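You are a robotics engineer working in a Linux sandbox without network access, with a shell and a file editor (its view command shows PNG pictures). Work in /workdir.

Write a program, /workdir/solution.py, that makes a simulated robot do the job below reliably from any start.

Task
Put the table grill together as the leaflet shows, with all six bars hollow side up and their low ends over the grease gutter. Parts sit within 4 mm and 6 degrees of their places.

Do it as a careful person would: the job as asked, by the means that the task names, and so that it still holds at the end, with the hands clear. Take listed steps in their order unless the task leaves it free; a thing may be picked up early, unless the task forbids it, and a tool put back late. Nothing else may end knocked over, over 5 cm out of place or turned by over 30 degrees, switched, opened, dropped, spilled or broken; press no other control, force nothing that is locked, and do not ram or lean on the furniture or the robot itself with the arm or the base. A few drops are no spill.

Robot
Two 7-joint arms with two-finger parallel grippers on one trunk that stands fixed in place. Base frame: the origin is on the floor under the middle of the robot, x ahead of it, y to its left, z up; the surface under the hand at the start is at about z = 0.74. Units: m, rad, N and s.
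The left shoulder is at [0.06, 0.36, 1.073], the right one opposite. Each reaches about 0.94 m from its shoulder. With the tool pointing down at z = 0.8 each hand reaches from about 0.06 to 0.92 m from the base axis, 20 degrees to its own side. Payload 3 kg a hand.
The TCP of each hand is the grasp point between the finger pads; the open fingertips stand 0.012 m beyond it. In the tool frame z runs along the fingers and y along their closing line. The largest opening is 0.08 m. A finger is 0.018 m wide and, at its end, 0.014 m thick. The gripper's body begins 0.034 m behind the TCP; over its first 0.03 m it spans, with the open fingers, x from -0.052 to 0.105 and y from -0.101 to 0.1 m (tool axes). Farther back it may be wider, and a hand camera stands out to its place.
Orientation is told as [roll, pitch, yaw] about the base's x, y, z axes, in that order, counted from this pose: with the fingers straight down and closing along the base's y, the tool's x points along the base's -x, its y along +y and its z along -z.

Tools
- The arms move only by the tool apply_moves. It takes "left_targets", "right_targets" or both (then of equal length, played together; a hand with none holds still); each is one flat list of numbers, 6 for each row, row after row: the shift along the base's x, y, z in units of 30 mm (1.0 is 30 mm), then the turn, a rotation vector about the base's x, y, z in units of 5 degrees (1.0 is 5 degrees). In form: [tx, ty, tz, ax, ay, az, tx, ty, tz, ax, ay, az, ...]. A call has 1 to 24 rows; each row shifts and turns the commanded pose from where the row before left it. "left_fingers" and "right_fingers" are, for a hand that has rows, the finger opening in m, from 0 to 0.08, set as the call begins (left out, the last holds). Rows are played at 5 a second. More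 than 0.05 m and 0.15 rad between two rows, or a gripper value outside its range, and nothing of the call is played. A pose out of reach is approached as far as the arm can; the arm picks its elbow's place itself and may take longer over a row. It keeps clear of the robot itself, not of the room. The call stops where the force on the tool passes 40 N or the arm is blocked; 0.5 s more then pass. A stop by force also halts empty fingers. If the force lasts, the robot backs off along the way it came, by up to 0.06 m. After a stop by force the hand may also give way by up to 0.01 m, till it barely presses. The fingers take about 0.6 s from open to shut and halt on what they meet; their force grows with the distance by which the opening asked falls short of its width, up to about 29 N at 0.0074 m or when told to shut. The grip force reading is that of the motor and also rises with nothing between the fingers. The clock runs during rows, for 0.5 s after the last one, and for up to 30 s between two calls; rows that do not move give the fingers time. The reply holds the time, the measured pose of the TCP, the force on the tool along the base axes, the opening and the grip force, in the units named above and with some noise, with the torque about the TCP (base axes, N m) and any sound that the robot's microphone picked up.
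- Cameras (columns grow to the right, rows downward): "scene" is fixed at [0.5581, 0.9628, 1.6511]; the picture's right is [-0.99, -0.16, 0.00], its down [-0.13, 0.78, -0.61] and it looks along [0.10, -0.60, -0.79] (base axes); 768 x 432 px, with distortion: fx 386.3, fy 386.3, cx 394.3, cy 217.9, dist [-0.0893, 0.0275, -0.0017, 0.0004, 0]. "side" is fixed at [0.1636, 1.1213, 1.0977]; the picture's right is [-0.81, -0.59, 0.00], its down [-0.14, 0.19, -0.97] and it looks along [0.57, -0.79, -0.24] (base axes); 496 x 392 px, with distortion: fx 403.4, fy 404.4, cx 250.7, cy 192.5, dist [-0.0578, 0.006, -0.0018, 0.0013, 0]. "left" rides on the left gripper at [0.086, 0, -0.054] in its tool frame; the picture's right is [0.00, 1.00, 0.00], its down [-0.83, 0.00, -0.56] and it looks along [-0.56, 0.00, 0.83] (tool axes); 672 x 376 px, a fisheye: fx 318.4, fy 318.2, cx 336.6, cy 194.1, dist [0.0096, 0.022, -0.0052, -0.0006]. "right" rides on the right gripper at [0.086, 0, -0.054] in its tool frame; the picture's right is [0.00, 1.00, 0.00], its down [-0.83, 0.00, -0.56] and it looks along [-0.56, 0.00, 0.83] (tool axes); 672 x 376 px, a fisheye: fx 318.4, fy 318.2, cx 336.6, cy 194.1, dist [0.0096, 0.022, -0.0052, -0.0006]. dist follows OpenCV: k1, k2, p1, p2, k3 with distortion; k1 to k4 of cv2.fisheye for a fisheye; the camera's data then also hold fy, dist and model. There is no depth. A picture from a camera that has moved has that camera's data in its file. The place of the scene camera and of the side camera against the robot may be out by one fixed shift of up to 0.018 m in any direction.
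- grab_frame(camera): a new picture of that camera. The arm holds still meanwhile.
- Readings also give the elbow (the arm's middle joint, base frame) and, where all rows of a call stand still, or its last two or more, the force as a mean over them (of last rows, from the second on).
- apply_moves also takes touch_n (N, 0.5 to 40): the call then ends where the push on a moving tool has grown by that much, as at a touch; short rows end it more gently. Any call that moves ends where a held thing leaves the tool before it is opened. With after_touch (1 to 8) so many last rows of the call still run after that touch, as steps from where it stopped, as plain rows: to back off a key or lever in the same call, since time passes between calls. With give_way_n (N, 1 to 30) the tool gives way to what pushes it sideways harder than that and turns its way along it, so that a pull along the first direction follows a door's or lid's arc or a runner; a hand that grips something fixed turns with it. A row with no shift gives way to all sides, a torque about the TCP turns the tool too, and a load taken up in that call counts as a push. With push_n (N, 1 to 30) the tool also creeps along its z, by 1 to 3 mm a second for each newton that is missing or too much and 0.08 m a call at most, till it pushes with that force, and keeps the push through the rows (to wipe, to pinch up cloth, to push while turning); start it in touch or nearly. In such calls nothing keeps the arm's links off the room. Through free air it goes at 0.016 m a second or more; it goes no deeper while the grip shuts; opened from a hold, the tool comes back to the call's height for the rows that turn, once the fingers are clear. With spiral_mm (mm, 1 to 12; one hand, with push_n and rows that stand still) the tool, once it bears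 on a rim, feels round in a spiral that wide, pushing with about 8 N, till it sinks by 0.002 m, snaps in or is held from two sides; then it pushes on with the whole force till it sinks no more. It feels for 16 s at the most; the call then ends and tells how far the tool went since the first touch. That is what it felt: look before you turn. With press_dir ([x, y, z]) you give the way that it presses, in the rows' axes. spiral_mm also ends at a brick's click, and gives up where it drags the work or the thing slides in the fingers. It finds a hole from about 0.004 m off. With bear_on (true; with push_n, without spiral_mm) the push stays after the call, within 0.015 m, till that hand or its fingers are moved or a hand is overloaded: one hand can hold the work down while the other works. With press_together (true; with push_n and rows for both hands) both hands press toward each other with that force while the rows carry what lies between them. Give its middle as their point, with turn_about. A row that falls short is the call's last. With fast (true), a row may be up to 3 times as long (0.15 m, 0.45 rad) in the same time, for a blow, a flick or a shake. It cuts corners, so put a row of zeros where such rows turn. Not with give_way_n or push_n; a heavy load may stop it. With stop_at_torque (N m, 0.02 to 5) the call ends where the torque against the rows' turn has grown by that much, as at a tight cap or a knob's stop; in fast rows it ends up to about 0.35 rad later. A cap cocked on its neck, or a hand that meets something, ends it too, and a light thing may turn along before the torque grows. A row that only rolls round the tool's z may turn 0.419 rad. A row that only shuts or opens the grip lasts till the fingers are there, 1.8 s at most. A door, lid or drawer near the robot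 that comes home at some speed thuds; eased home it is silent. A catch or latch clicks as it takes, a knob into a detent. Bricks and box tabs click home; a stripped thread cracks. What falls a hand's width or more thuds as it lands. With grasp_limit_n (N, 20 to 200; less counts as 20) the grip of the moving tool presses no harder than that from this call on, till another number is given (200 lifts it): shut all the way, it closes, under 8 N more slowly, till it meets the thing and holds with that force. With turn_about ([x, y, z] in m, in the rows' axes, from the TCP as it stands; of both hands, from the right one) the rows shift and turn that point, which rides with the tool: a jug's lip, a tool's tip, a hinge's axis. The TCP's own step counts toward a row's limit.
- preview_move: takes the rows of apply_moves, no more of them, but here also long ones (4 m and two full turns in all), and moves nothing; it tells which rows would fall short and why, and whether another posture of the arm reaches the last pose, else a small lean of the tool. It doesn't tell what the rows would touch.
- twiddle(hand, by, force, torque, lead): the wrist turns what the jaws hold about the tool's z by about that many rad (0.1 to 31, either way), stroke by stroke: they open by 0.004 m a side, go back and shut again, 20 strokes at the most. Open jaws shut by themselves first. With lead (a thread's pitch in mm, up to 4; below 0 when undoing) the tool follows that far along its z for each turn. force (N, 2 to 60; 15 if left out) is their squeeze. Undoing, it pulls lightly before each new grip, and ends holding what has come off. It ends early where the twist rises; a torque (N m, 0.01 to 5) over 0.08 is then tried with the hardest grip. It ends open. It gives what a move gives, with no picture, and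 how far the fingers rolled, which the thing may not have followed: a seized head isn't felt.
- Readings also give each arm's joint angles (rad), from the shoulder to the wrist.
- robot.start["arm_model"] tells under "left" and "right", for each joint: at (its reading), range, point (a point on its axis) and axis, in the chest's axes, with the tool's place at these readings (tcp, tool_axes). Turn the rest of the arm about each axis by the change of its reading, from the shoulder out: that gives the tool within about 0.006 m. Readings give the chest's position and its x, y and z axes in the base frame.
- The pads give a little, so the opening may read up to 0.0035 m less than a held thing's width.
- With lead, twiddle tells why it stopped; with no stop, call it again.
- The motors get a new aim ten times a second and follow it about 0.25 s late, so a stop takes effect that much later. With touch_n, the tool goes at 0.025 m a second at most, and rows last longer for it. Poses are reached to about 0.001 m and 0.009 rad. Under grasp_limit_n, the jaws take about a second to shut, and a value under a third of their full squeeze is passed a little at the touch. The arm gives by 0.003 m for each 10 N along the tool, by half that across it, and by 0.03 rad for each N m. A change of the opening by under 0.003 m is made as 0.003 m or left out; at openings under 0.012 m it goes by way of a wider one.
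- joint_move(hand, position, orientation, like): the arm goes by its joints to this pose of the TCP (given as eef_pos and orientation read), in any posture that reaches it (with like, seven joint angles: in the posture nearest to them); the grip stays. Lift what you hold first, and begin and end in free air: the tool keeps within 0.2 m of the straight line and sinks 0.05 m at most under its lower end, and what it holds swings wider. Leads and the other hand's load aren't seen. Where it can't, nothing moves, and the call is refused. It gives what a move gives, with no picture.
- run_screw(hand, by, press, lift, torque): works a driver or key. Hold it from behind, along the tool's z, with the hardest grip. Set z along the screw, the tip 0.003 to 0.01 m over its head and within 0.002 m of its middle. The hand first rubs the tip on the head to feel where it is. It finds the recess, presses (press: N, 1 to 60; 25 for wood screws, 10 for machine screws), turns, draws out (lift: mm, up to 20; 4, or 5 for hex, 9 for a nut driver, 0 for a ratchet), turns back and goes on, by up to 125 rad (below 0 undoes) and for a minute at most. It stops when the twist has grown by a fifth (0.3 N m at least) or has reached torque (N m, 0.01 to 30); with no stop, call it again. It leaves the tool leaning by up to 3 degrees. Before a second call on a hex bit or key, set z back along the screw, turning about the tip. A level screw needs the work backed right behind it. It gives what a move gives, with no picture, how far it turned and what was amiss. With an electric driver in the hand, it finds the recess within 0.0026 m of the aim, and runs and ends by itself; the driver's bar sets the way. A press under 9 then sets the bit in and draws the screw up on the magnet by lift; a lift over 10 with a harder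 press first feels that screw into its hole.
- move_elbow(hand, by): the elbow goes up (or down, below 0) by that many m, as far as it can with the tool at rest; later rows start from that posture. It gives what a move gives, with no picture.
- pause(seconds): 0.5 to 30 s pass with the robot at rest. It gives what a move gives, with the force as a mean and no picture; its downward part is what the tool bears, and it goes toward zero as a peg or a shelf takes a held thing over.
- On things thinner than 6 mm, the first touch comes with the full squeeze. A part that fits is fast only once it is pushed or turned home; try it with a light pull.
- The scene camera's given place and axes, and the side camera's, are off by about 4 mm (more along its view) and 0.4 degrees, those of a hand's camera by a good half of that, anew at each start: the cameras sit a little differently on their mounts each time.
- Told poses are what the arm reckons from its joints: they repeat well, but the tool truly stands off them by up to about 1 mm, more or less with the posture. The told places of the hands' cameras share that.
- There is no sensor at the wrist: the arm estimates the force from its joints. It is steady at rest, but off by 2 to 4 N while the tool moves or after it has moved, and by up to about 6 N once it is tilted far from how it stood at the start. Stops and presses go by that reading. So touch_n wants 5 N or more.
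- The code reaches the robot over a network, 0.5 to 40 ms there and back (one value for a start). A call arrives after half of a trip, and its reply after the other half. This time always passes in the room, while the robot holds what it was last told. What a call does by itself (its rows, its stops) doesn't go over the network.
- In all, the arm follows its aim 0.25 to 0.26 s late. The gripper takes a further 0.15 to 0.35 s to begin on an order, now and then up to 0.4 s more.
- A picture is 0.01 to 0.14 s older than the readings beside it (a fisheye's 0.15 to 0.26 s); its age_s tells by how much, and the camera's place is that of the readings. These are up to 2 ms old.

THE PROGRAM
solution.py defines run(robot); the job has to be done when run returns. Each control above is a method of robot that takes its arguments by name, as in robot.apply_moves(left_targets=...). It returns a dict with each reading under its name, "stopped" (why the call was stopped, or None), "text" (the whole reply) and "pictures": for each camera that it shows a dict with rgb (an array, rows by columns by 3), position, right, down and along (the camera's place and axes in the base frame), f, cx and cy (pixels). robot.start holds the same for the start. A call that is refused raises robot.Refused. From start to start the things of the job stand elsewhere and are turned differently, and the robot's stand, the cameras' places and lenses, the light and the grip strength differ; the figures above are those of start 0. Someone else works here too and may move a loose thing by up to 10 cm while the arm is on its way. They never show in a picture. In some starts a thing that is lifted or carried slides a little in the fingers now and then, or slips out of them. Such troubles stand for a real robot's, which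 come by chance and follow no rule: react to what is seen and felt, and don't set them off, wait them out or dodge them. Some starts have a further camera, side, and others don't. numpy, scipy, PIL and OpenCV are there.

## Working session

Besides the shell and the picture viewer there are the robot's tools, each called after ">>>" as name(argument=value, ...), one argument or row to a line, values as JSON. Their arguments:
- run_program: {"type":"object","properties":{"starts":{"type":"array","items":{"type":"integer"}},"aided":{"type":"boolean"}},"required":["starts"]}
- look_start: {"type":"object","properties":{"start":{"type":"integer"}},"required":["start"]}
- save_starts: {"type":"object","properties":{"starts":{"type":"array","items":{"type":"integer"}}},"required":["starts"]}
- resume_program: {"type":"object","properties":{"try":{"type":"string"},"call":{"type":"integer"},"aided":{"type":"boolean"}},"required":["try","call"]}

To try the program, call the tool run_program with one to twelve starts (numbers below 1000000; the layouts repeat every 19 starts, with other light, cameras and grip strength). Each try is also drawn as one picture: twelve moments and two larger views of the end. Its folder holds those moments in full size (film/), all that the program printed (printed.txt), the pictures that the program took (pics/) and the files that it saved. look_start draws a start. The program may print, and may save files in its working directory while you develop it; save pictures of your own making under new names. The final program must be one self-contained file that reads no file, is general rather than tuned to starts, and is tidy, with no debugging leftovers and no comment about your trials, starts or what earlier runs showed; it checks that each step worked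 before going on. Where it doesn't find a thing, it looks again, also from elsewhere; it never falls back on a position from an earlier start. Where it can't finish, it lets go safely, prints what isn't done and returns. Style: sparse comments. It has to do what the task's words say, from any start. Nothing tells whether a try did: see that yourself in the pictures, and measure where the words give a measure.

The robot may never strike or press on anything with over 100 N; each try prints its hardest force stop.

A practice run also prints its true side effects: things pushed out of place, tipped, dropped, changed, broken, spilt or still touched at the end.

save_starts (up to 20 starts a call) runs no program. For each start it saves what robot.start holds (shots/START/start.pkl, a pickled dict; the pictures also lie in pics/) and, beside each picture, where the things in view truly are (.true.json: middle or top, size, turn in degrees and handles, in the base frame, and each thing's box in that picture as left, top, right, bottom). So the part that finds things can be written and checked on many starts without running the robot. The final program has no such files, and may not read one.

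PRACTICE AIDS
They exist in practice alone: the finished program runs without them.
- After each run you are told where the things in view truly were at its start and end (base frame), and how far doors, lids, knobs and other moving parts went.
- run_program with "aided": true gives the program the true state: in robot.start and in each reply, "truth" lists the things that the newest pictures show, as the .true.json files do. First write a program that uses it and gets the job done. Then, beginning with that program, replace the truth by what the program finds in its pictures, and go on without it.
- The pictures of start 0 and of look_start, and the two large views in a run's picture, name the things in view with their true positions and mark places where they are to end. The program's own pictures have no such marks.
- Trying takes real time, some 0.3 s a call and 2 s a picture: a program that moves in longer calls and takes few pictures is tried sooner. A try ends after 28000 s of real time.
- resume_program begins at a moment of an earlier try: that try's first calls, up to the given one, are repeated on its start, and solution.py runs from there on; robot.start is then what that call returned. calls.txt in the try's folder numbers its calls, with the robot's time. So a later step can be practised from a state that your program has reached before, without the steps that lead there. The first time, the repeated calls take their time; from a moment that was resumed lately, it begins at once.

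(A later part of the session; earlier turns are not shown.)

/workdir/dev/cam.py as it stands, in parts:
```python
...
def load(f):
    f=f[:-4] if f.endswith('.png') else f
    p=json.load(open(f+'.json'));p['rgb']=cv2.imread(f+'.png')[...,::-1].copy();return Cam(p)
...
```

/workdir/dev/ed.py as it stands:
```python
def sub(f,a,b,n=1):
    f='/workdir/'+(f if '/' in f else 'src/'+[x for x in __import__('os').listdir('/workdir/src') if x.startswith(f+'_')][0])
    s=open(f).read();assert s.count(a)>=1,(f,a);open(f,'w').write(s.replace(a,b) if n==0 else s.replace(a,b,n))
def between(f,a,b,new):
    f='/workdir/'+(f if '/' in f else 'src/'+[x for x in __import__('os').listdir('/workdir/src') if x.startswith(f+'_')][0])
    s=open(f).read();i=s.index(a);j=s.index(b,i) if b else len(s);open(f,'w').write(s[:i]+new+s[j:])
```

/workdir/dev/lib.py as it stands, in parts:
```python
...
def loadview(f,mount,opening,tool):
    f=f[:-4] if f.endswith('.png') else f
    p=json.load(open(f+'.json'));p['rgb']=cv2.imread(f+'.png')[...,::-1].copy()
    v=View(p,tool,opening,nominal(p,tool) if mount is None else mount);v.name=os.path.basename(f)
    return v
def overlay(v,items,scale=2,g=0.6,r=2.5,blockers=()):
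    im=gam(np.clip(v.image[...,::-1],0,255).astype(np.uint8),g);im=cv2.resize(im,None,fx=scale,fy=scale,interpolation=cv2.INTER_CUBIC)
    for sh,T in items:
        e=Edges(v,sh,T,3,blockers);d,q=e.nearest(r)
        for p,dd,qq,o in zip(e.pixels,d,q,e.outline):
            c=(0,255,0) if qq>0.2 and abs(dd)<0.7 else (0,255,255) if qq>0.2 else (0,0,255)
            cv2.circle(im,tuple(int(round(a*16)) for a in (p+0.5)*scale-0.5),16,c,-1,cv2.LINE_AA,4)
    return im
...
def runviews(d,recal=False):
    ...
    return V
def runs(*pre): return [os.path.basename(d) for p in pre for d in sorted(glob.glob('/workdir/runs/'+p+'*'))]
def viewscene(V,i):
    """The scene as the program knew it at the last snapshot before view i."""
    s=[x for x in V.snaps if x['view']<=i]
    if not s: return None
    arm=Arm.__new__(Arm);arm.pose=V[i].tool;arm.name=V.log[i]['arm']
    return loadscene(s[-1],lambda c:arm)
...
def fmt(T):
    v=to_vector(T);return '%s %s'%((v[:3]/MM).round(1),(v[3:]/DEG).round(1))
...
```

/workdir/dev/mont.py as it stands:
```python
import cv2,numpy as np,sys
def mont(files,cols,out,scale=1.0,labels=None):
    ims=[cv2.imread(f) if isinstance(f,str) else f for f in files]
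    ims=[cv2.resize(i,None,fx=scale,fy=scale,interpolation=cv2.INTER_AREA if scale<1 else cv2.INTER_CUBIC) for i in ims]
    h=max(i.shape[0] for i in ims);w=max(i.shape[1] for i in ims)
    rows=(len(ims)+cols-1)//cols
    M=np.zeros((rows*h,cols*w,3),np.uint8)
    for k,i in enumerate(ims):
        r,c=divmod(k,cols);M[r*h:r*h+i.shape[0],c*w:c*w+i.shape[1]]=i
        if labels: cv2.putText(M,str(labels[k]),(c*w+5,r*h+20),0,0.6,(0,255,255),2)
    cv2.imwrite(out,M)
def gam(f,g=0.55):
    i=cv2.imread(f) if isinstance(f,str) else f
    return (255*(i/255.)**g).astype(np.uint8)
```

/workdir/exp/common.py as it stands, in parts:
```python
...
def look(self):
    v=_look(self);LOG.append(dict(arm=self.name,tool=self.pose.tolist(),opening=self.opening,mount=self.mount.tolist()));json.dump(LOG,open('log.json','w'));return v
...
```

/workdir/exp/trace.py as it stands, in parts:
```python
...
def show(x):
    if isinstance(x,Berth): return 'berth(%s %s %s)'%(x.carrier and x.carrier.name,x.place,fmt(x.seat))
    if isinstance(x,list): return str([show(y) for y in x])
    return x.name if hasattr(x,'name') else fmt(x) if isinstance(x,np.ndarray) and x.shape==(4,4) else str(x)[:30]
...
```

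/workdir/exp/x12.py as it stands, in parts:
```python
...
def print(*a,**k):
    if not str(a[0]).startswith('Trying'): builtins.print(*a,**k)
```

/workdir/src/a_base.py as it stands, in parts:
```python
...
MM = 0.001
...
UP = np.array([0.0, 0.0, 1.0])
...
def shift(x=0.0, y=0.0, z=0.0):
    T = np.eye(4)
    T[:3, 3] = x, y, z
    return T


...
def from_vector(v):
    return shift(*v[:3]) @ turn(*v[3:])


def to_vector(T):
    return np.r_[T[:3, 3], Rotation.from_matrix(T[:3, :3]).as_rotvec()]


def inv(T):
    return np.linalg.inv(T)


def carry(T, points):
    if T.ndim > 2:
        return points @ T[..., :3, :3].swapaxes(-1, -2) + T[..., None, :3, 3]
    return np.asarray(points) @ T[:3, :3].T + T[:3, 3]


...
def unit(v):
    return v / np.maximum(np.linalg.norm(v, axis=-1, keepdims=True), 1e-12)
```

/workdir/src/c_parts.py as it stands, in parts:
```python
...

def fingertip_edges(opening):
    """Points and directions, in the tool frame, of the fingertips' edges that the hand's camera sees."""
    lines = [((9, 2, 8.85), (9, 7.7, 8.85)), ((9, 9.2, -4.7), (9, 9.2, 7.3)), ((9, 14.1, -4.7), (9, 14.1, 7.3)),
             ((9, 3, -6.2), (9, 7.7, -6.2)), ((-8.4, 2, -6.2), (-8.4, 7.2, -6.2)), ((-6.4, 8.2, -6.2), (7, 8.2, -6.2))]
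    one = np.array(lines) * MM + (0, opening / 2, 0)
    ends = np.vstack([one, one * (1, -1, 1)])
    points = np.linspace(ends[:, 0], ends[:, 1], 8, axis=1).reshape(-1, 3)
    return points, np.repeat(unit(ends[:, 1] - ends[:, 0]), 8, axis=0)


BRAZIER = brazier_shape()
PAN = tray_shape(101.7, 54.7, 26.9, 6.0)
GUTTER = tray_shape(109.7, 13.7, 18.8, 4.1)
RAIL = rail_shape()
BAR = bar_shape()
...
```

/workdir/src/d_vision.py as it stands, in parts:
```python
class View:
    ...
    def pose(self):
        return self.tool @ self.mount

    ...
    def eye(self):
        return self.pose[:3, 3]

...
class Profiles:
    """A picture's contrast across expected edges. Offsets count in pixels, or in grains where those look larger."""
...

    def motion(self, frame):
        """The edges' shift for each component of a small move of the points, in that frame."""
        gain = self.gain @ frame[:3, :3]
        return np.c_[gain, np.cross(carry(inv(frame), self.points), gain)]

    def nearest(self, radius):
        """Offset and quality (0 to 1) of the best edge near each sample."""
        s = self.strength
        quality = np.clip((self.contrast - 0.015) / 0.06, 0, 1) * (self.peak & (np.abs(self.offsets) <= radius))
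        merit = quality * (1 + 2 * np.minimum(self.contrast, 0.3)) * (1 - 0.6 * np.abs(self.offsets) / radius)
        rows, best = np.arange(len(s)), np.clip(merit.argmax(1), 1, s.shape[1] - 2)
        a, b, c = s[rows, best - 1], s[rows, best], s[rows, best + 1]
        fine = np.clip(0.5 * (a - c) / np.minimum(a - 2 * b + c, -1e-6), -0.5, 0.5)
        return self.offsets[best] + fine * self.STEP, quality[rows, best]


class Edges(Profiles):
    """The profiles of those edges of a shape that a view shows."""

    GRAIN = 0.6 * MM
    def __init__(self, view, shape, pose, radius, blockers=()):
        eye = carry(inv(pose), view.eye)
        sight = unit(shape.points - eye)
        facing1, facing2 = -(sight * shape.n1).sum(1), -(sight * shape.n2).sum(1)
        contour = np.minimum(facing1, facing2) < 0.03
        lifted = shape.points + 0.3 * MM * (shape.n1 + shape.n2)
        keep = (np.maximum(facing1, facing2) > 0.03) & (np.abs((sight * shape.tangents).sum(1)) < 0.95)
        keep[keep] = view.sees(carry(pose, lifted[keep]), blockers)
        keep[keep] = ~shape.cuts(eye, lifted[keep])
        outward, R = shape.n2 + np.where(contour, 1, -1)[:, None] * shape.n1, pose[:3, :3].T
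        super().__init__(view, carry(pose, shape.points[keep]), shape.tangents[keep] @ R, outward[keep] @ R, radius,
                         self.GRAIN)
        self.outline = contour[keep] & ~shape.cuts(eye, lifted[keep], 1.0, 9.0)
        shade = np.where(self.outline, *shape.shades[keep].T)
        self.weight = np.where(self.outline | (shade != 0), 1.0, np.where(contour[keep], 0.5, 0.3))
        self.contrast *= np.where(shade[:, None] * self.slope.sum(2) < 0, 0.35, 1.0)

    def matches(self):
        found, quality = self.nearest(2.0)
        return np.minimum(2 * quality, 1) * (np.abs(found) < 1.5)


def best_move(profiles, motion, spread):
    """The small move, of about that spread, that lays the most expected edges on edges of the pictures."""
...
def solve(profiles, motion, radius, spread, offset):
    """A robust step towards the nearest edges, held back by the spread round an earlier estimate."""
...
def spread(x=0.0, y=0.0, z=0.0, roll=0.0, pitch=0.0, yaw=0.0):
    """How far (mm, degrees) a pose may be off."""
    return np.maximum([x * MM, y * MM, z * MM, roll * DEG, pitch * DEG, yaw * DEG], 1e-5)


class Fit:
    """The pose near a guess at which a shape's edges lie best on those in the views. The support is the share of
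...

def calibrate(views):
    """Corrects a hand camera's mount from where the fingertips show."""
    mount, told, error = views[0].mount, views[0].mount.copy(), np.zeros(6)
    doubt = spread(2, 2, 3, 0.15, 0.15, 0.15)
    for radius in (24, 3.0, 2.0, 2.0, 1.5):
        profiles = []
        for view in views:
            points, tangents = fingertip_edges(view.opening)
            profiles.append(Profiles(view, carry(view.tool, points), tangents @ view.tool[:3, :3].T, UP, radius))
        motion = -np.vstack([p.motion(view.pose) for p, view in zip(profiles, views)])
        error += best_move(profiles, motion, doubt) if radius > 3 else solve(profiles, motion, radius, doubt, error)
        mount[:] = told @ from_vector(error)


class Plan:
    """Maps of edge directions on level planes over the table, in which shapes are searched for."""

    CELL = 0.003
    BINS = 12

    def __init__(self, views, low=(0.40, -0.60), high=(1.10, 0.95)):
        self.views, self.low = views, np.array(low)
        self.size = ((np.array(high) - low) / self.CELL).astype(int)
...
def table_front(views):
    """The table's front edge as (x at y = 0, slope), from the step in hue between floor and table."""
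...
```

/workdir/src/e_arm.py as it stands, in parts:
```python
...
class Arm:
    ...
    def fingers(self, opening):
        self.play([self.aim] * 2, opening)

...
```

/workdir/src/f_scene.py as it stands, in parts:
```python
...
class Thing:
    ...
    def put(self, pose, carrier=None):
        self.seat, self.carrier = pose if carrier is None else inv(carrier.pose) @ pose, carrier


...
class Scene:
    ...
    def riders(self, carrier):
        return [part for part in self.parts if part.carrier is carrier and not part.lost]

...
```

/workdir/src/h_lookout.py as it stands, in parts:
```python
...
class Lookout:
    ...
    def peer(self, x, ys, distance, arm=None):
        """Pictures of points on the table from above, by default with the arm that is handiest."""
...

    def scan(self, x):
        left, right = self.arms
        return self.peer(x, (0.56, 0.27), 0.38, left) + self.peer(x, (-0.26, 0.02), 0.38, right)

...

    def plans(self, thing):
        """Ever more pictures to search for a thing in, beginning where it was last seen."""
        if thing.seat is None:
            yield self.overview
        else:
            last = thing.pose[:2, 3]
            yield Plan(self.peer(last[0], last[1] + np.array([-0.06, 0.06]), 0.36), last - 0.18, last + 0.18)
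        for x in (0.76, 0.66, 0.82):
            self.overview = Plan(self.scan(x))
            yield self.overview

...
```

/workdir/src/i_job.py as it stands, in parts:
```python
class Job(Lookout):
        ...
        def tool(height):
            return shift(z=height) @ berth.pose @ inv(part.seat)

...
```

View /workdir/dev/m1.png

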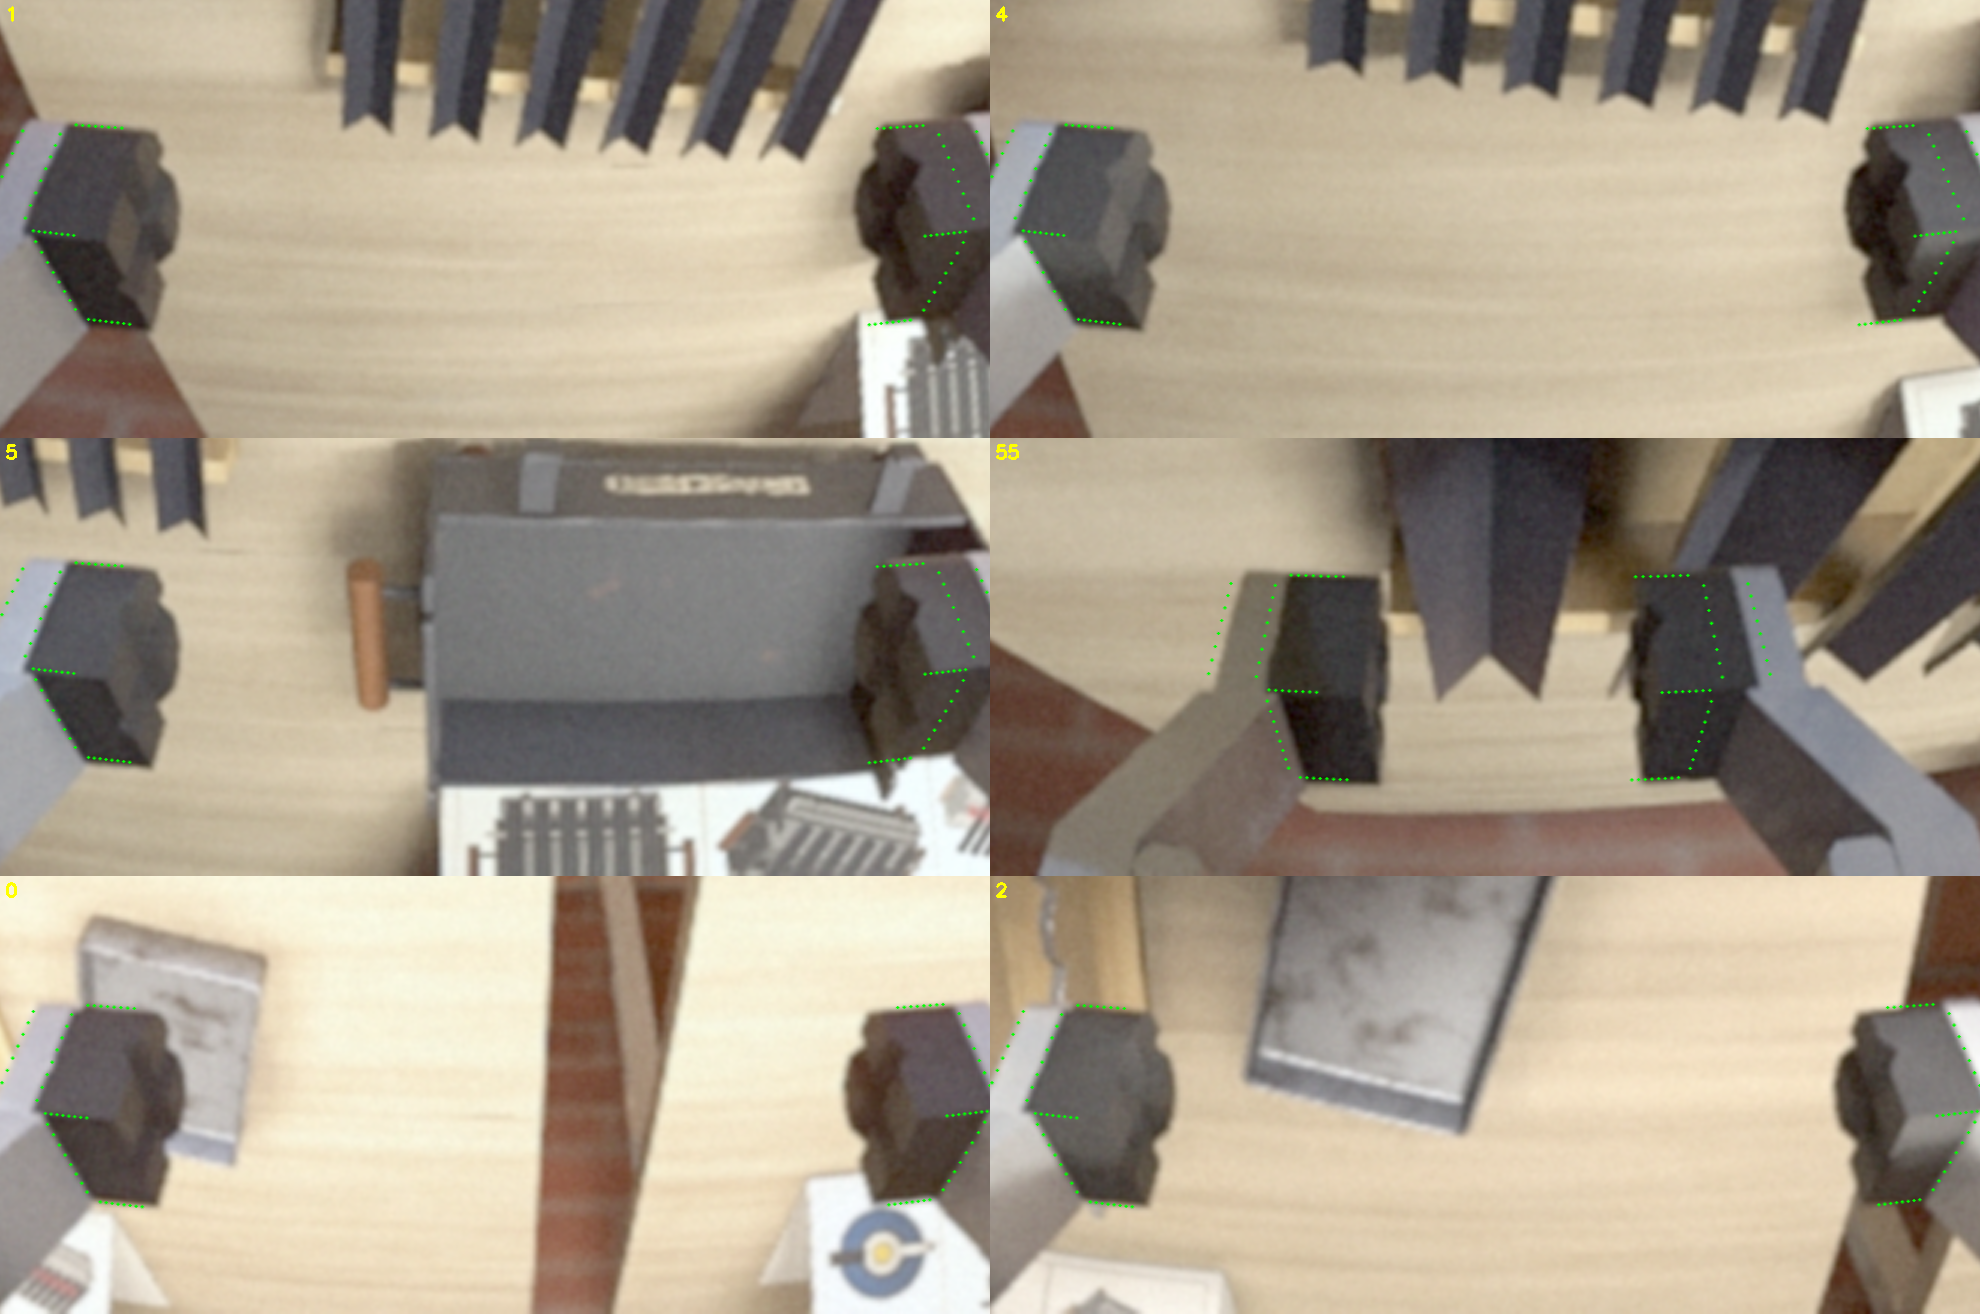

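```bash
cd /workdir/dev && cat > t41.py <<'P'
from lib import *
from multiprocessing import Pool
def cal(views,first,doubt,start=None):
    mount=views[0].mount;told=mount.copy();error=np.zeros(6)
    for radius in (first,3.0,2.0,2.0,1.5):
        P=[]
        for v in views:
            p,t=fingertip_edges(v.opening);P.append(Profiles(v,carry(v.tool,p),t@v.tool[:3,:3].T,UP,radius))
        motion=-np.vstack([p.motion(v.pose) for p,v in zip(P,views)])
        error+=best_move(P,motion,doubt) if radius>3 else solve(P,motion,radius,doubt,error)
        mount[:]=told@from_vector(error)
    f,q=map(np.concatenate,zip(*[p.nearest(2.0) for p in P]))
    return error,np.mean(np.minimum(2*q,1)*(np.abs(f)<1.5))
def one(d):
    try: V=runviews(d)
    except Exception as e: return []
    out=[]
    for a in ('left','right'):
        I=[i for i,l in enumerate(V.log) if l['arm']==a]
        told=np.array(V.log[I[0]]['mount'])
        if told.shape!=(4,4): continue
        used=to_vector(inv(told)@V.mounts[a])
        held=lambda i:V.log[i]['opening']<0.009 or 0.021<V.log[i]['opening']<0.0255
        J=[i for i in I if not held(i)];J=J[:3]+J[3:][::max(1,len(J[3:])//8)]
        m=told.copy();vs=[loadview(V.files[i],m,V.log[i]['opening'],np.array(V.log[i]['tool'])) for i in J]
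        e,s=cal(vs,40,spread(2.5,2.5,4,0.15,0.15,0.15))
        out.append((d,a,used,e,s,len(J)))
    return out
if __name__=='__main__':
    R=sum(Pool(8).map(one,runs(*sys.argv[1:])),[])
    pickle.dump(R,open('cal_ref.pkl','wb'))
    E=np.array([r[3] for r in R]);print(len(R),'std',(E[:,:3]/MM).std(0).round(1),'max',np.abs(E[:,:3]/MM).max(0).round(1),'mean',(E[:,:3]/MM).mean(0).round(1),'sup',np.percentile([r[4] for r in R],[0,5,50]).round(2))
    D=np.array([(r[2]-r[3])[:3]/MM for r in R]);print('diff std',D.std(0).round(2),np.percentile(np.linalg.norm(D,axis=1),[50,90,99]).round(1))
    for r,x in zip(R,D):
        if np.linalg.norm(x)>1.2: print(r[0],r[1],(r[2][:3]/MM).round(1),(r[3][:3]/MM).round(1),round(r[4],2),r[5])
P
nproc; OMP_NUM_THREADS=1 python3 t41.py 02 03 2>&1 | tail -30
```

```text
2
multiprocessing.pool.RemoteTraceback: 
"""
Traceback (most recent call last):
  File "/workdir/dev/t41.py", line 20, in one
    told=np.array(V.log[I[0]]['mount'])
                        ~^^^
IndexError: list index out of range
"""

The above exception was the direct cause of the following exception:

Traceback (most recent call last):
  File "/workdir/dev/t41.py", line 30, in <module>
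    R=sum(Pool(8).map(one,runs(*sys.argv[1:])),[])
          ~~~~~~~~~~~^^^^^^^^^^^^^^^^^^^^^^^^^
IndexError: list index out of range
```

```bash
cd /workdir/dev && python3 - <<'P'
import glob,json,os,collections
c=collections.Counter()
for d in sorted(glob.glob('/workdir/runs/*')):
    f=d+'/log.json'
    if os.path.exists(f):
        L=json.load(open(f));import numpy as np
        c[os.path.basename(d)[:3],np.array(L[0]['mount']).shape,'truth' in L[-1],'resum' in d or not os.path.basename(d)[4:].startswith('start') or len(os.path.basename(d).split('_'))>2]+=1
for k,v in c.items(): print(k,v)
P
sed -i 's/        told=np.array(V.log\[I\[0\]\]\[.mount.\])/        if len(I)<6: continue\n        told=np.array(V.log[I[0]]["mount"])/; s/Pool(8)/Pool(2)/' t41.py; OMP_NUM_THREADS=1 python3 t41.py 02 03 2>&1 | tail -30
```

```text
124 std [1.9 1.5 2.8] max [7.8 4.4 8.2] mean [-0.2  0.5 -0.8] sup [0.47 0.9  0.95]
diff std [0.75 0.19 0.36] [0.2 0.4 3.8]
031_start118 left [0. 0. 0.] [-7.8  0.1  0.5] 0.47 3
039_start216 right [-0.5  2.6 -3.2] [-2.5  4.2  0.7] 0.95 12Traceback (most recent call last):
  File "<stdin>", line 7, in <module>
KeyError: 'mount'
```

```bash
cd /workdir/dev && cat > t42.py <<'P'
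from lib import *
from multiprocessing import Pool
def tips(opening):
    lines = [((9, 2, 8.85), (9, 7.7, 8.85),(0,0,1)), ((9, 9.2, -4.7), (9, 9.2, 7.3),(0,1,0)), ((9, 14.1, -4.7), (9, 14.1, 7.3),(0,0,0)),
             ((9, 3, -6.2), (9, 7.7, -6.2),(0,0,0)), ((-8.4, 2, -6.2), (-8.4, 7.2, -6.2),(-1,0,0)), ((-6.4, 8.2, -6.2), (7, 8.2, -6.2),(0,1,0))]
    p,t=fingertip_edges(opening);o=np.array([l[2] for l in lines],float);o=np.repeat(np.vstack([o,o*(1,-1,1)]),8,0)
    return p,t,o
def cal(views,stages,doubt,pol):
    mount=views[0].mount;told=mount.copy();error=np.zeros(6)
    for radius in stages:
        P=[]
        for v in views:
            p,t,o=tips(v.opening);R=v.tool[:3,:3].T;q=Profiles(v,carry(v.tool,p),t@R,o@R,radius)
            q.contrast*=np.where(o.any(1)[:,None]&(q.slope.sum(2)<0),pol,1.0);P.append(q)
        motion=-np.vstack([p.motion(v.pose) for p,v in zip(P,views)])
        error+=best_move(P,motion,doubt*(1 if radius==stages[0] else 0.4)) if radius>3 else solve(P,motion,radius,doubt,error)
        mount[:]=told@from_vector(error)
    f,q=map(np.concatenate,zip(*[p.nearest(2.0) for p in P]))
    return np.mean(np.minimum(2*q,1)*(np.abs(f)<1.5))
D0=spread(2,2,3,.15,.15,.15);D1=spread(3,3,4,.15,.15,.15)
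CFG={'old':(0,(24,3,2,2,1.5),D0,1),'wide':(0,(44,3,2,2,1.5),D1,1),'wide+pol':(0,(44,3,2,2,1.5),D1,.2),'wide+pol+2':(0,(44,12,3,2,1.5),D1,.2),'wide+pol+open':(1,(44,3,2,2,1.5),D1,.2),'all':(1,(44,12,3,2,1.5),D1,.2)}
def one(r):
    d,a,used,ref,s,n=r
    if s<0.6 or d[:3] in('031','032','034'): return []
    V=runviews(d);I=[i for i,l in enumerate(V.log) if l['arm']==a]
    true=np.array(V.log[I[0]]['mount'])@from_vector(ref)
    X=[i for i in I[3:] if 0.026<V.log[i]['opening']<0.03 or 0.017<V.log[i]['opening']<0.019][:1]
    if not X: return []
    m=true.copy();vs=[loadview(V.files[i],m,V.log[i]['opening'],np.array(V.log[i]['tool'])) for i in I[:3]+X]
    rng=np.random.default_rng(abs(hash(d+a))%999);out=[]
    for k in range(3):
        e=rng.normal(size=6)*spread(2.8,2.8,4,.0,.0,.0);row=[]
        for x,st,db,pol in CFG.values():
            m[:]=true@from_vector(e);s=cal(vs[:3+x],st,db,pol)
            row.append((np.linalg.norm(carry(inv(m),np.zeros(3))-carry(inv(true),np.zeros(3)))/MM,s))
        out.append(row)
    return out
if __name__=='__main__':
    R=np.array(sum(Pool(2).map(one,pickle.load(open('cal_ref.pkl','rb'))),[]))
    for k,n in enumerate(CFG):
        e,s=R[:,k].T;bad=e>1.3;print(n,len(e),'bad',bad.sum(),'err',np.percentile(e[~bad],[50,95,100]).round(2),'sup good',np.percentile(s[~bad],[0,5,50]).round(2),'bad max',s[bad].max().round(2) if bad.any() else '')
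P
time OMP_NUM_THREADS=1 python3 t42.py
```

```text
old 321 bad 30 err [0.05 0.1  1.12] sup good [0.71 0.92 0.96] bad max 0.77
wide 321 bad 12 err [0.04 0.1  1.09] sup good [0.71 0.92 0.96] bad max 0.79
wide+pol 321 bad 10 err [0.04 0.1  0.15] sup good [0.83 0.89 0.94] bad max 0.76
wide+pol+2 321 bad 1 err [0.04 0.1  0.15] sup good [0.83 0.89 0.94] bad max 0.74
wide+pol+open 321 bad 2 err [0.04 0.1  0.13] sup good [0.85 0.89 0.94] bad max 0.68
all 321 bad 0 err [0.04 0.1  0.13] sup good [0.85 0.89 0.94] bad max 
real	1m29.890s
user	2m28.839s
sys	0m23.195s
```

```bash
cd /workdir && python3 - <<'P'
import sys; sys.path.insert(0,'dev')
from ed import *
between('c','def fingertip_edges','BRAZIER = ','''def fingertip_edges(opening):
    """Points, directions and the way out of the dark pad, in the tool frame, of the fingertips' edges in view."""
    lines = [((9, 2, 8.85), (9, 7.7, 8.85), (0, 0, 1)), ((9, 9.2, -4.7), (9, 9.2, 7.3), (0, 1, 0)),
             ((9, 14.1, -4.7), (9, 14.1, 7.3), (0, 0, 0)), ((9, 3, -6.2), (9, 7.7, -6.2), (0, 0, 0)),
             ((-8.4, 2, -6.2), (-8.4, 7.2, -6.2), (-1, 0, 0)), ((-6.4, 8.2, -6.2), (7, 8.2, -6.2), (0, 1, 0))]
    one = np.array(lines) * MM
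    one[:, :2, 1] += opening / 2
    start, end, outward = np.vstack([one, one * (1, -1, 1)]).swapaxes(0, 1)
    points = np.linspace(start, end, 8, axis=1).reshape(-1, 3)
    return points, np.repeat(unit(end - start), 8, axis=0), np.repeat(unit(outward), 8, axis=0)


''')
between('d','def calibrate','class Plan','''def calibrate(views):
    """Corrects a hand camera's mount from where the fingertips show. Tells whether they were found."""
    mount, told, error = views[0].mount, views[0].mount.copy(), np.zeros(6)
    doubt = spread(3, 3, 4, 0.15, 0.15, 0.15)
    for radius, share in ((44, 1.0), (12, 0.4), (3.0, None), (2.0, None), (1.5, None)):
        profiles = []
        for view in views:
            points, tangents, outward = fingertip_edges(view.opening)
            axes = view.tool[:3, :3].T
            profiles.append(Profiles(view, carry(view.tool, points), tangents @ axes, outward @ axes, radius))
            profiles[-1].expect(outward.any(1), 0.2)
        motion = -np.vstack([p.motion(view.pose) for p, view in zip(profiles, views)])
        error += best_move(profiles, motion, share * doubt) if share else solve(profiles, motion, radius, doubt, error)
        mount[:] = told @ from_vector(error)
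    return np.mean([p.matches() for p in profiles]) > 0.8


''')
sub('d','''        self.contrast *= np.where(shade[:, None] * self.slope.sum(2) < 0, 0.35, 1.0)

    def matches(self):
        found, quality = self.nearest(2.0)
        return np.minimum(2 * quality, 1) * (np.abs(found) < 1.5)
''','''        self.expect(shade, 0.35)
''')
sub('d','''    def motion(self, frame):''','''    def expect(self, shade, otherwise):
        """Plays down edges that do not get brighter (1) or darker (-1) outwards as they should."""
        self.contrast *= np.where(shade[:, None] * self.slope.sum(2) < 0, otherwise, 1.0)

    def motion(self, frame):''')
sub('d','''        return self.offsets[best] + fine * self.STEP, quality[rows, best]
''','''        return self.offsets[best] + fine * self.STEP, quality[rows, best]

    def matches(self):
        found, quality = self.nearest(2.0)
        return np.minimum(2 * quality, 1) * (np.abs(found) < 1.5)
''')
between('h','    def scan(','    def plans','''    def scan(self, x, arm):
        return self.peer(x, (0.56, 0.27) if arm.side > 0 else (-0.26, 0.02), 0.38, arm)

    def survey(self):
        first, views = [arm.look() for arm in self.arms], []
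        for arm, start in zip(self.arms, first):
            own = self.scan(0.72, arm)
            views += own
            for opening in (0.03, 0.05, 0.015):
                arm.fingers(opening)
                own.append(arm.look())
                if calibrate([start] + own):
                    break
        self.scene.front, self.overview = table_front(first + views), Plan(views)

''')
sub('h','self.overview = Plan(self.scan(x))','self.overview = Plan([view for arm in self.arms for view in self.scan(x, arm)])')
P
cd dev; cat > t43.py <<'P'
from lib import *
rows=[]
for d in runs(*sys.argv[1:]):
    if d=='039_start216': continue
    V=runviews(d)
    for f in V.fits:
        if f['shape']!='brazier' or f['support']<0.65: continue
        i=f['views'][-1];l=V.log[i];b=[t for t in l.get('truth',[]) if 'brazier' in t[0]]
        if not b or i<12: continue
        B=np.array(f['pose']);e=(carry(B,[0,-0.018,0.049])-b[0][1])@B[:3,:3]/MM
        if np.abs(e).max()>20: continue
        rows.append((d,i,e,f['support'],l['opening']/MM))
E=np.array([r[2] for r in rows]);S=np.array([r[3] for r in rows]);n=np.abs(E[:,:2]).max(1)
print(len(E),E.mean(0).round(2),E.std(0).round(2),np.percentile(n,[50,90,99,99.9]).round(1),'sup',np.percentile(S,[1,5,25,50]).round(2))
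for lo,hi in((.65,.8),(.8,.85),(.85,.9),(.9,1.01)):
    m=(S>=lo)&(S<hi);print(lo,m.sum(),(n[m]>2.7).sum())
from collections import defaultdict
D=defaultdict(list)
for r,k in zip(rows,n):
    if k>2.7: D[r[0]].append('%d(%.0f,%.0f s%.2f w%.0f)'%(r[1],*r[2][:2],r[3],r[4]))
for k,v in D.items(): print(k,len(v),*v[:5])
P
OMP_NUM_THREADS=1 python3 t43.py 02 033 035 039
```

```text
Traceback (most recent call last):
  File "/workdir/dev/t43.py", line 5, in <module>
    V=runviews(d)
  File "/workdir/dev/lib.py", line 67, in runviews
    d=glob.glob('/workdir/runs/'+d+'*')[0];log=json.load(open(d+'/log.json'))
                                                         ~~~~^^^^^^^^^^^^^^^
FileNotFoundError: [Errno 2] No such file or directory: '/workdir/runs/024_start108/log.json'
```

```bash
cd /workdir/dev && sed -i "s|^def runs(\*pre): return \[os.path.basename(d) for p in pre for d in sorted(glob.glob('/workdir/runs/'+p+'\*'))\]|def runs(*pre): return [os.path.basename(d) for p in pre for d in sorted(glob.glob('/workdir/runs/'+p+'*')) if os.path.exists(d+'/log.json')]|" lib.py && OMP_NUM_THREADS=1 python3 t43.py 02 033 035 039
```

```text
2629 [ 0.21 -0.05 -0.06] [0.83 0.91 0.63] [0.8 1.7 3.  4.9] sup [0.73 0.81 0.89 0.92]
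0.65 116 34
0.8 121 15
0.85 560 6
0.9 1832 5
020_start102 8 12(3,-4 s0.80 w3) 25(-1,-3 s0.94 w12) 31(-2,-3 s0.85 w6) 33(-2,-3 s0.83 w6) 40(-1,-3 s0.94 w18)
020_start105 6 12(2,3 s0.86 w16) 23(1,3 s0.87 w12) 27(1,3 s0.87 w12) 34(1,3 s0.95 w18) 37(1,3 s0.93 w6)
033_start141 1 16(-1,4 s0.82 w3)
039_start215 45 31(1,3 s0.77 w6) 33(0,3 s0.73 w6) 34(0,3 s0.74 w6) 37(1,3 s0.75 w6) 45(1,3 s0.73 w6)
```

```bash
cd /workdir/dev && cat > t44.py <<'P'
from lib import *
ims=[]
for d,i in (('039_start215',21),('039_start215',22),('033_start141',16)):
    V=runviews(d);v=V[i]
    F=[f for f in V.fits if f['views'][-1]==i];B=np.array([f for f in F if f['shape']=='brazier'][0]['pose']);P=np.array(F[0]['pose']);v.load=[(PAN,P)]
    b=[t for t in V.log[i]['truth'] if 'brazier' in t[0]][0];e=(b[1]-carry(B,[0,-0.018,0.049]))*(1,1,0)
    T=Fit(BRAZIER,shift(*e)@B,[v],spread(.7,.7,.7,0,0,.3),reach=5);W=Fit(BRAZIER,B,[v],spread(.7,.7,.7,0,0,.3),reach=5)
    print(d,i,'true',T.support,T.count,fmt(inv(B)@T.pose),'wrong',W.support,W.count)
    ims+=[overlay(v,[(BRAZIER,W.pose)],1.4),overlay(v,[(BRAZIER,T.pose)],1.4)]
mont(ims,2,'m1.png')
P
OMP_NUM_THREADS=1 python3 t44.py
```

```text
039_start215 21 true 0.8382365414771344 156.09999999999997 [-0.  -3.7  0. ] [0. 0. 0.] wrong 0.7957547134446931 155.29999999999995
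039_start215 22 true 0.9433787236855226 77.29999999999998 [-0.1 -3.5  0. ] [ 0.  -0.   0.1] wrong 0.8604161904994374 75.69999999999999
033_start141 16 true 0.8443279720984694 151.0 [ 0.1 -3.7  0.2] [-0. -0. -0.] wrong 0.8162256342344523 149.09999999999997
```

View /workdir/dev/m1.png

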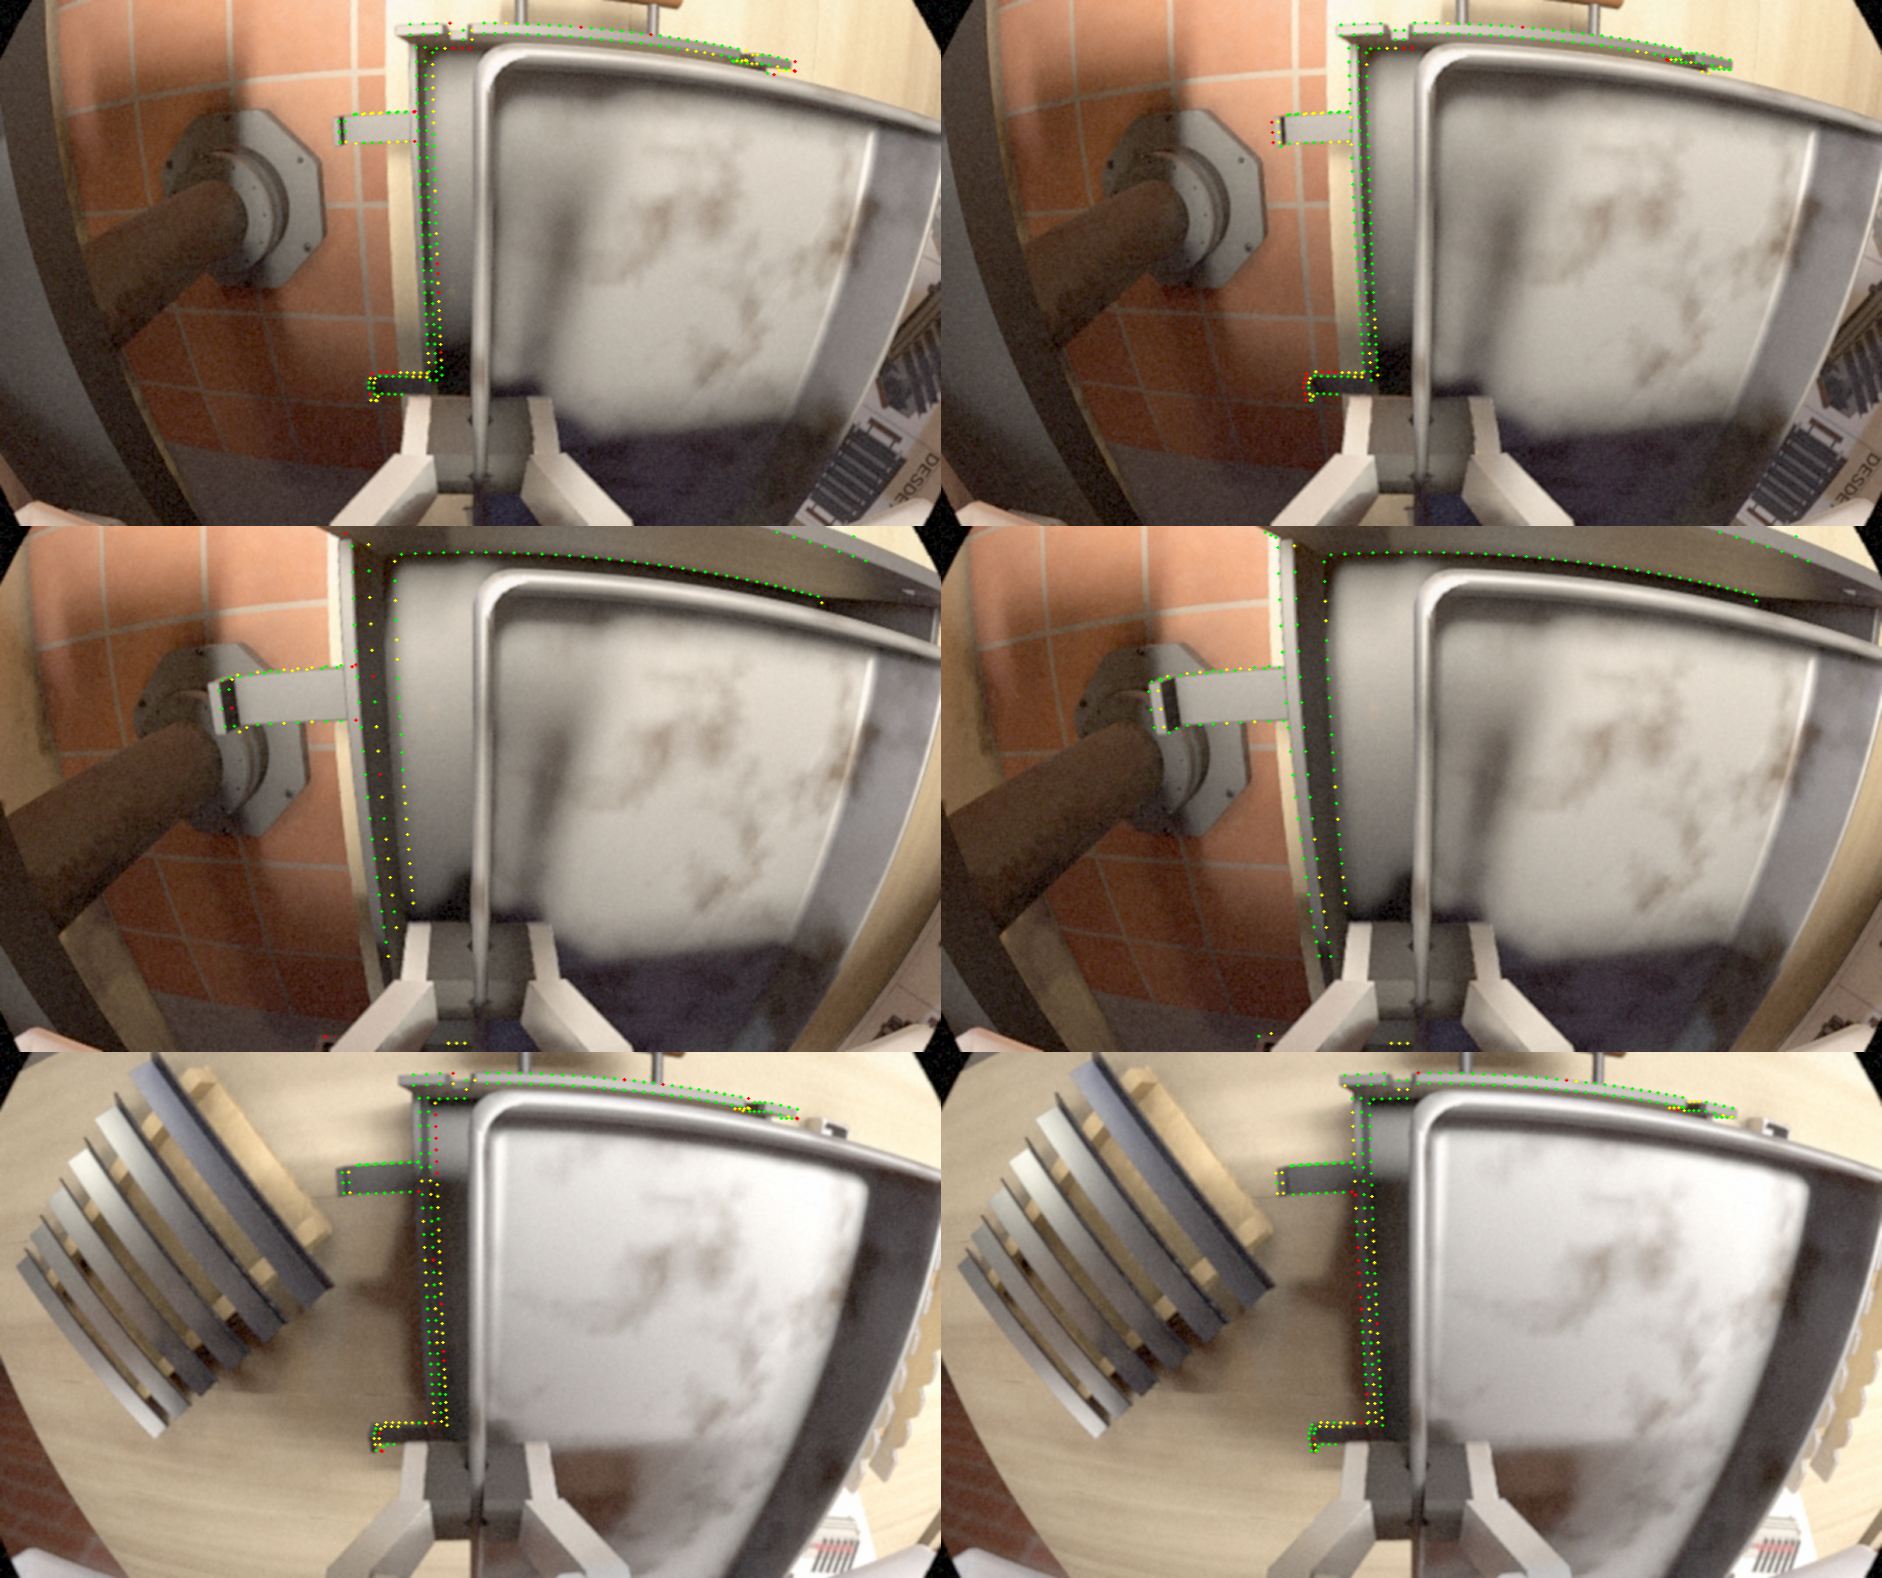

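```bash
cd /workdir/dev && cat t32.py; cat > mkcases.py <<'P'
"""collects every logged fit of a thing on the table / part, with the scene as it was known"""
from lib import *
C=[]
for d in runs('029','033','035','039'):
    if d in('039_start216',): continue
    V=runviews(d);held={}
    for k,f in enumerate(V.fits):
        i=f['views'][-1];l=V.log[i]
        if f['shape'] in('pan','rail','gutter','bar'): held[i]=f
        if f['shape']!='brazier' or f['support']<0.65 or i<11: continue
        if d=='039_start215' and i>22: continue
        b=[t for t in l.get('truth',[]) if 'brazier' in t[0]]
        if not b: continue
        B=np.array(f['pose']);e=(b[0][1]-carry(B,[0,-0.018,0.049]))*(1,1,0)
        if np.abs(e).max()>0.02: continue
        if np.abs(e).max()>0.0028: B=shift(*e)@B
        S=viewscene(V,i)
        if S is None or S.brazier.seat is None: continue
        S.brazier.put(B)
        load=[(p.name,(np.array(held[i]['pose']) if i in held else p.pose)) for p in S.held()]
        C.append(dict(run=d,i=i,B=B,riders=[(p.name,p.seat) for p in S.riders(S.brazier)],load=load,file=V.files[i],mount=V.mounts[l['arm']],opening=l['opening'],tool=np.array(l['tool'])))
pickle.dump(C,open('cases_br.pkl','wb'));print(len(C))
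P
OMP_NUM_THREADS=1 python3 mkcases.py; cat > t45.py <<'P'
from lib import *
NS={'coal pan':PAN,'rail':RAIL,'gutter':GUTTER,'bar':BAR}
def case(c):
    v=loadview(c['file'],c['mount'],c['opening'],c['tool']);v.load=[(NS[n],p) for n,p in c['load']]
    return v,[(NS[n],s) for n,s in c['riders']]
if __name__=='__main__':
    C=pickle.load(open('cases_br.pkl','rb'));acc={}
    key=lambda p,t,n1,n2:(int(np.abs(t).argmax()),)+tuple(int(round(abs(x) if k==0 else x)) for k,x in enumerate(p/MM) if abs(t[k])<.5)
    for c in C[::2]:
        v,R=case(c);bl=[(s,c['B']@T) for s,T in R]
        f=Fit(BRAZIER,c['B'],[v],spread(1,1,.7,0,0,.3),bl,reach=4)
        if f.support<.8: continue
        e=Edges(v,BRAZIER,f.pose,4,bl);d,q=e.nearest(3.5);P=carry(inv(f.pose),e.points);G=e.gain@f.pose[:3,:3]
        idx=[np.abs(BRAZIER.points-p).sum(1).argmin() for p in P]
        for j,dd,qq,g,p in zip(idx,d,q,G,P):
            if qq>.5: g=g*(np.sign(p[0]),1,1);acc.setdefault(key(BRAZIER.points[j],BRAZIER.tangents[j],0,0),[]).append(np.r_[g,dd])
    for k in sorted(acc):
        A=np.array(acc[k]);n=np.linalg.norm(A[:,:3],axis=1)
        if len(A)<600: continue
        x=np.zeros(3)
        for _ in range(8):
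            w=1/(1+((A[:,3]-A[:,:3]@x)/.8)**2)**2;x=np.linalg.solve(A[:,:3].T@(A[:,:3]*w[:,None])+np.eye(3)*w.sum()*2e4,A[:,:3].T@(w*A[:,3]))
        print('xyz'[k[0]],k[1:],len(A),(x/MM).round(1),end=' | ')
P
time OMP_NUM_THREADS=1 python3 t45.py
```

```text
from lib import *
import collections
S=collections.defaultdict(list)
for d in runs(*sys.argv[1:]):
    step=None;prev=None
    for l in open('/workdir/runs/'+d+'/trace.txt'):
        if l[0] not in ' !': step=l.split()[0]
        m=re.match(r'\s+fit ([a-z ]+\+?) v \[(.*?)\] .* sup (\S+) n (\d+)',l)
        if m and step not in ('survey','find'):
            if step=='place' and '+' not in m[1]:
                if prev==m[2]: continue
                prev=m[2]
            S[step,m[1]].append((float(m[3]),d+':'+m[2]))
for k,v in sorted(S.items()):
    v.sort();print(k,len(v),np.percentile([a for a,b in v],[0,2,10,50]).round(2),v[0][1][:3]+v[0][1][9:],v[1][1][:3]+v[1][1][9:] if len(v)>1 else '')
1240
x (-119, 54) 694 [-0.   0.2  0. ] | x (-119, 67) 2047 [ 0.   0.1 -0.6] | x (-116, 67) 2209 [ 0.   0.3 -0.6] | x (-83, 62) 5772 [ 0.  0. -0.] | x (-79, 24) 4447 [ 0.  -0.2  0.3] | x (-79, 62) 9423 [ 0.  -0.3 -0.1] | x (79, 24) 4914 [0.  0.2 0.3] | x (79, 80) 5155 [-0.   0.1 -0.2] | x (83, 21) 1175 [-0.   0.1 -0. ] | x (83, 80) 5924 [-0.  -0.1  0. ] | y (68, 54) 1390 [ 0.1 -0.   0.6] | y (68, 58) 2539 [-0.1 -0.  -0.3] | y (82, 54) 669 [0.  0.  0.5] | y (82, 58) 2434 [ 0.2 -0.  -0.4] | y (114, 24) 7894 [0.1 0.  0.3] | y (114, 98) 18440 [ 0.1  0.  -0.1] | y (118, 98) 18542 [0. 0. 0.] | z (68, -119) 1195 [ 0.8  0.1 -0. ] | z (68, -116) 1057 [0.1 0.4 0. ] | z (82, -119) 893 [-0.2  0.1  0. ] | z (114, -83) 3815 [ 0.3 -0.1 -0. ] | z (114, -64) 2152 [0.2 0.  0. ] | z (114, -56) 730 [ 0.1 -0.2  0. ] | z (114, 56) 1457 [ 0.1  0.  -0.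 ] | z (114, 83) 1221 [ 0.3 -0.1 -0. ] | z (118, -83) 3324 [0. 0. 0.] | z (118, 83) 1209 [ 0.  -0.1  0. ] | 
real	0m50.263s
user	0m48.377s
sys	0m0.943s
```

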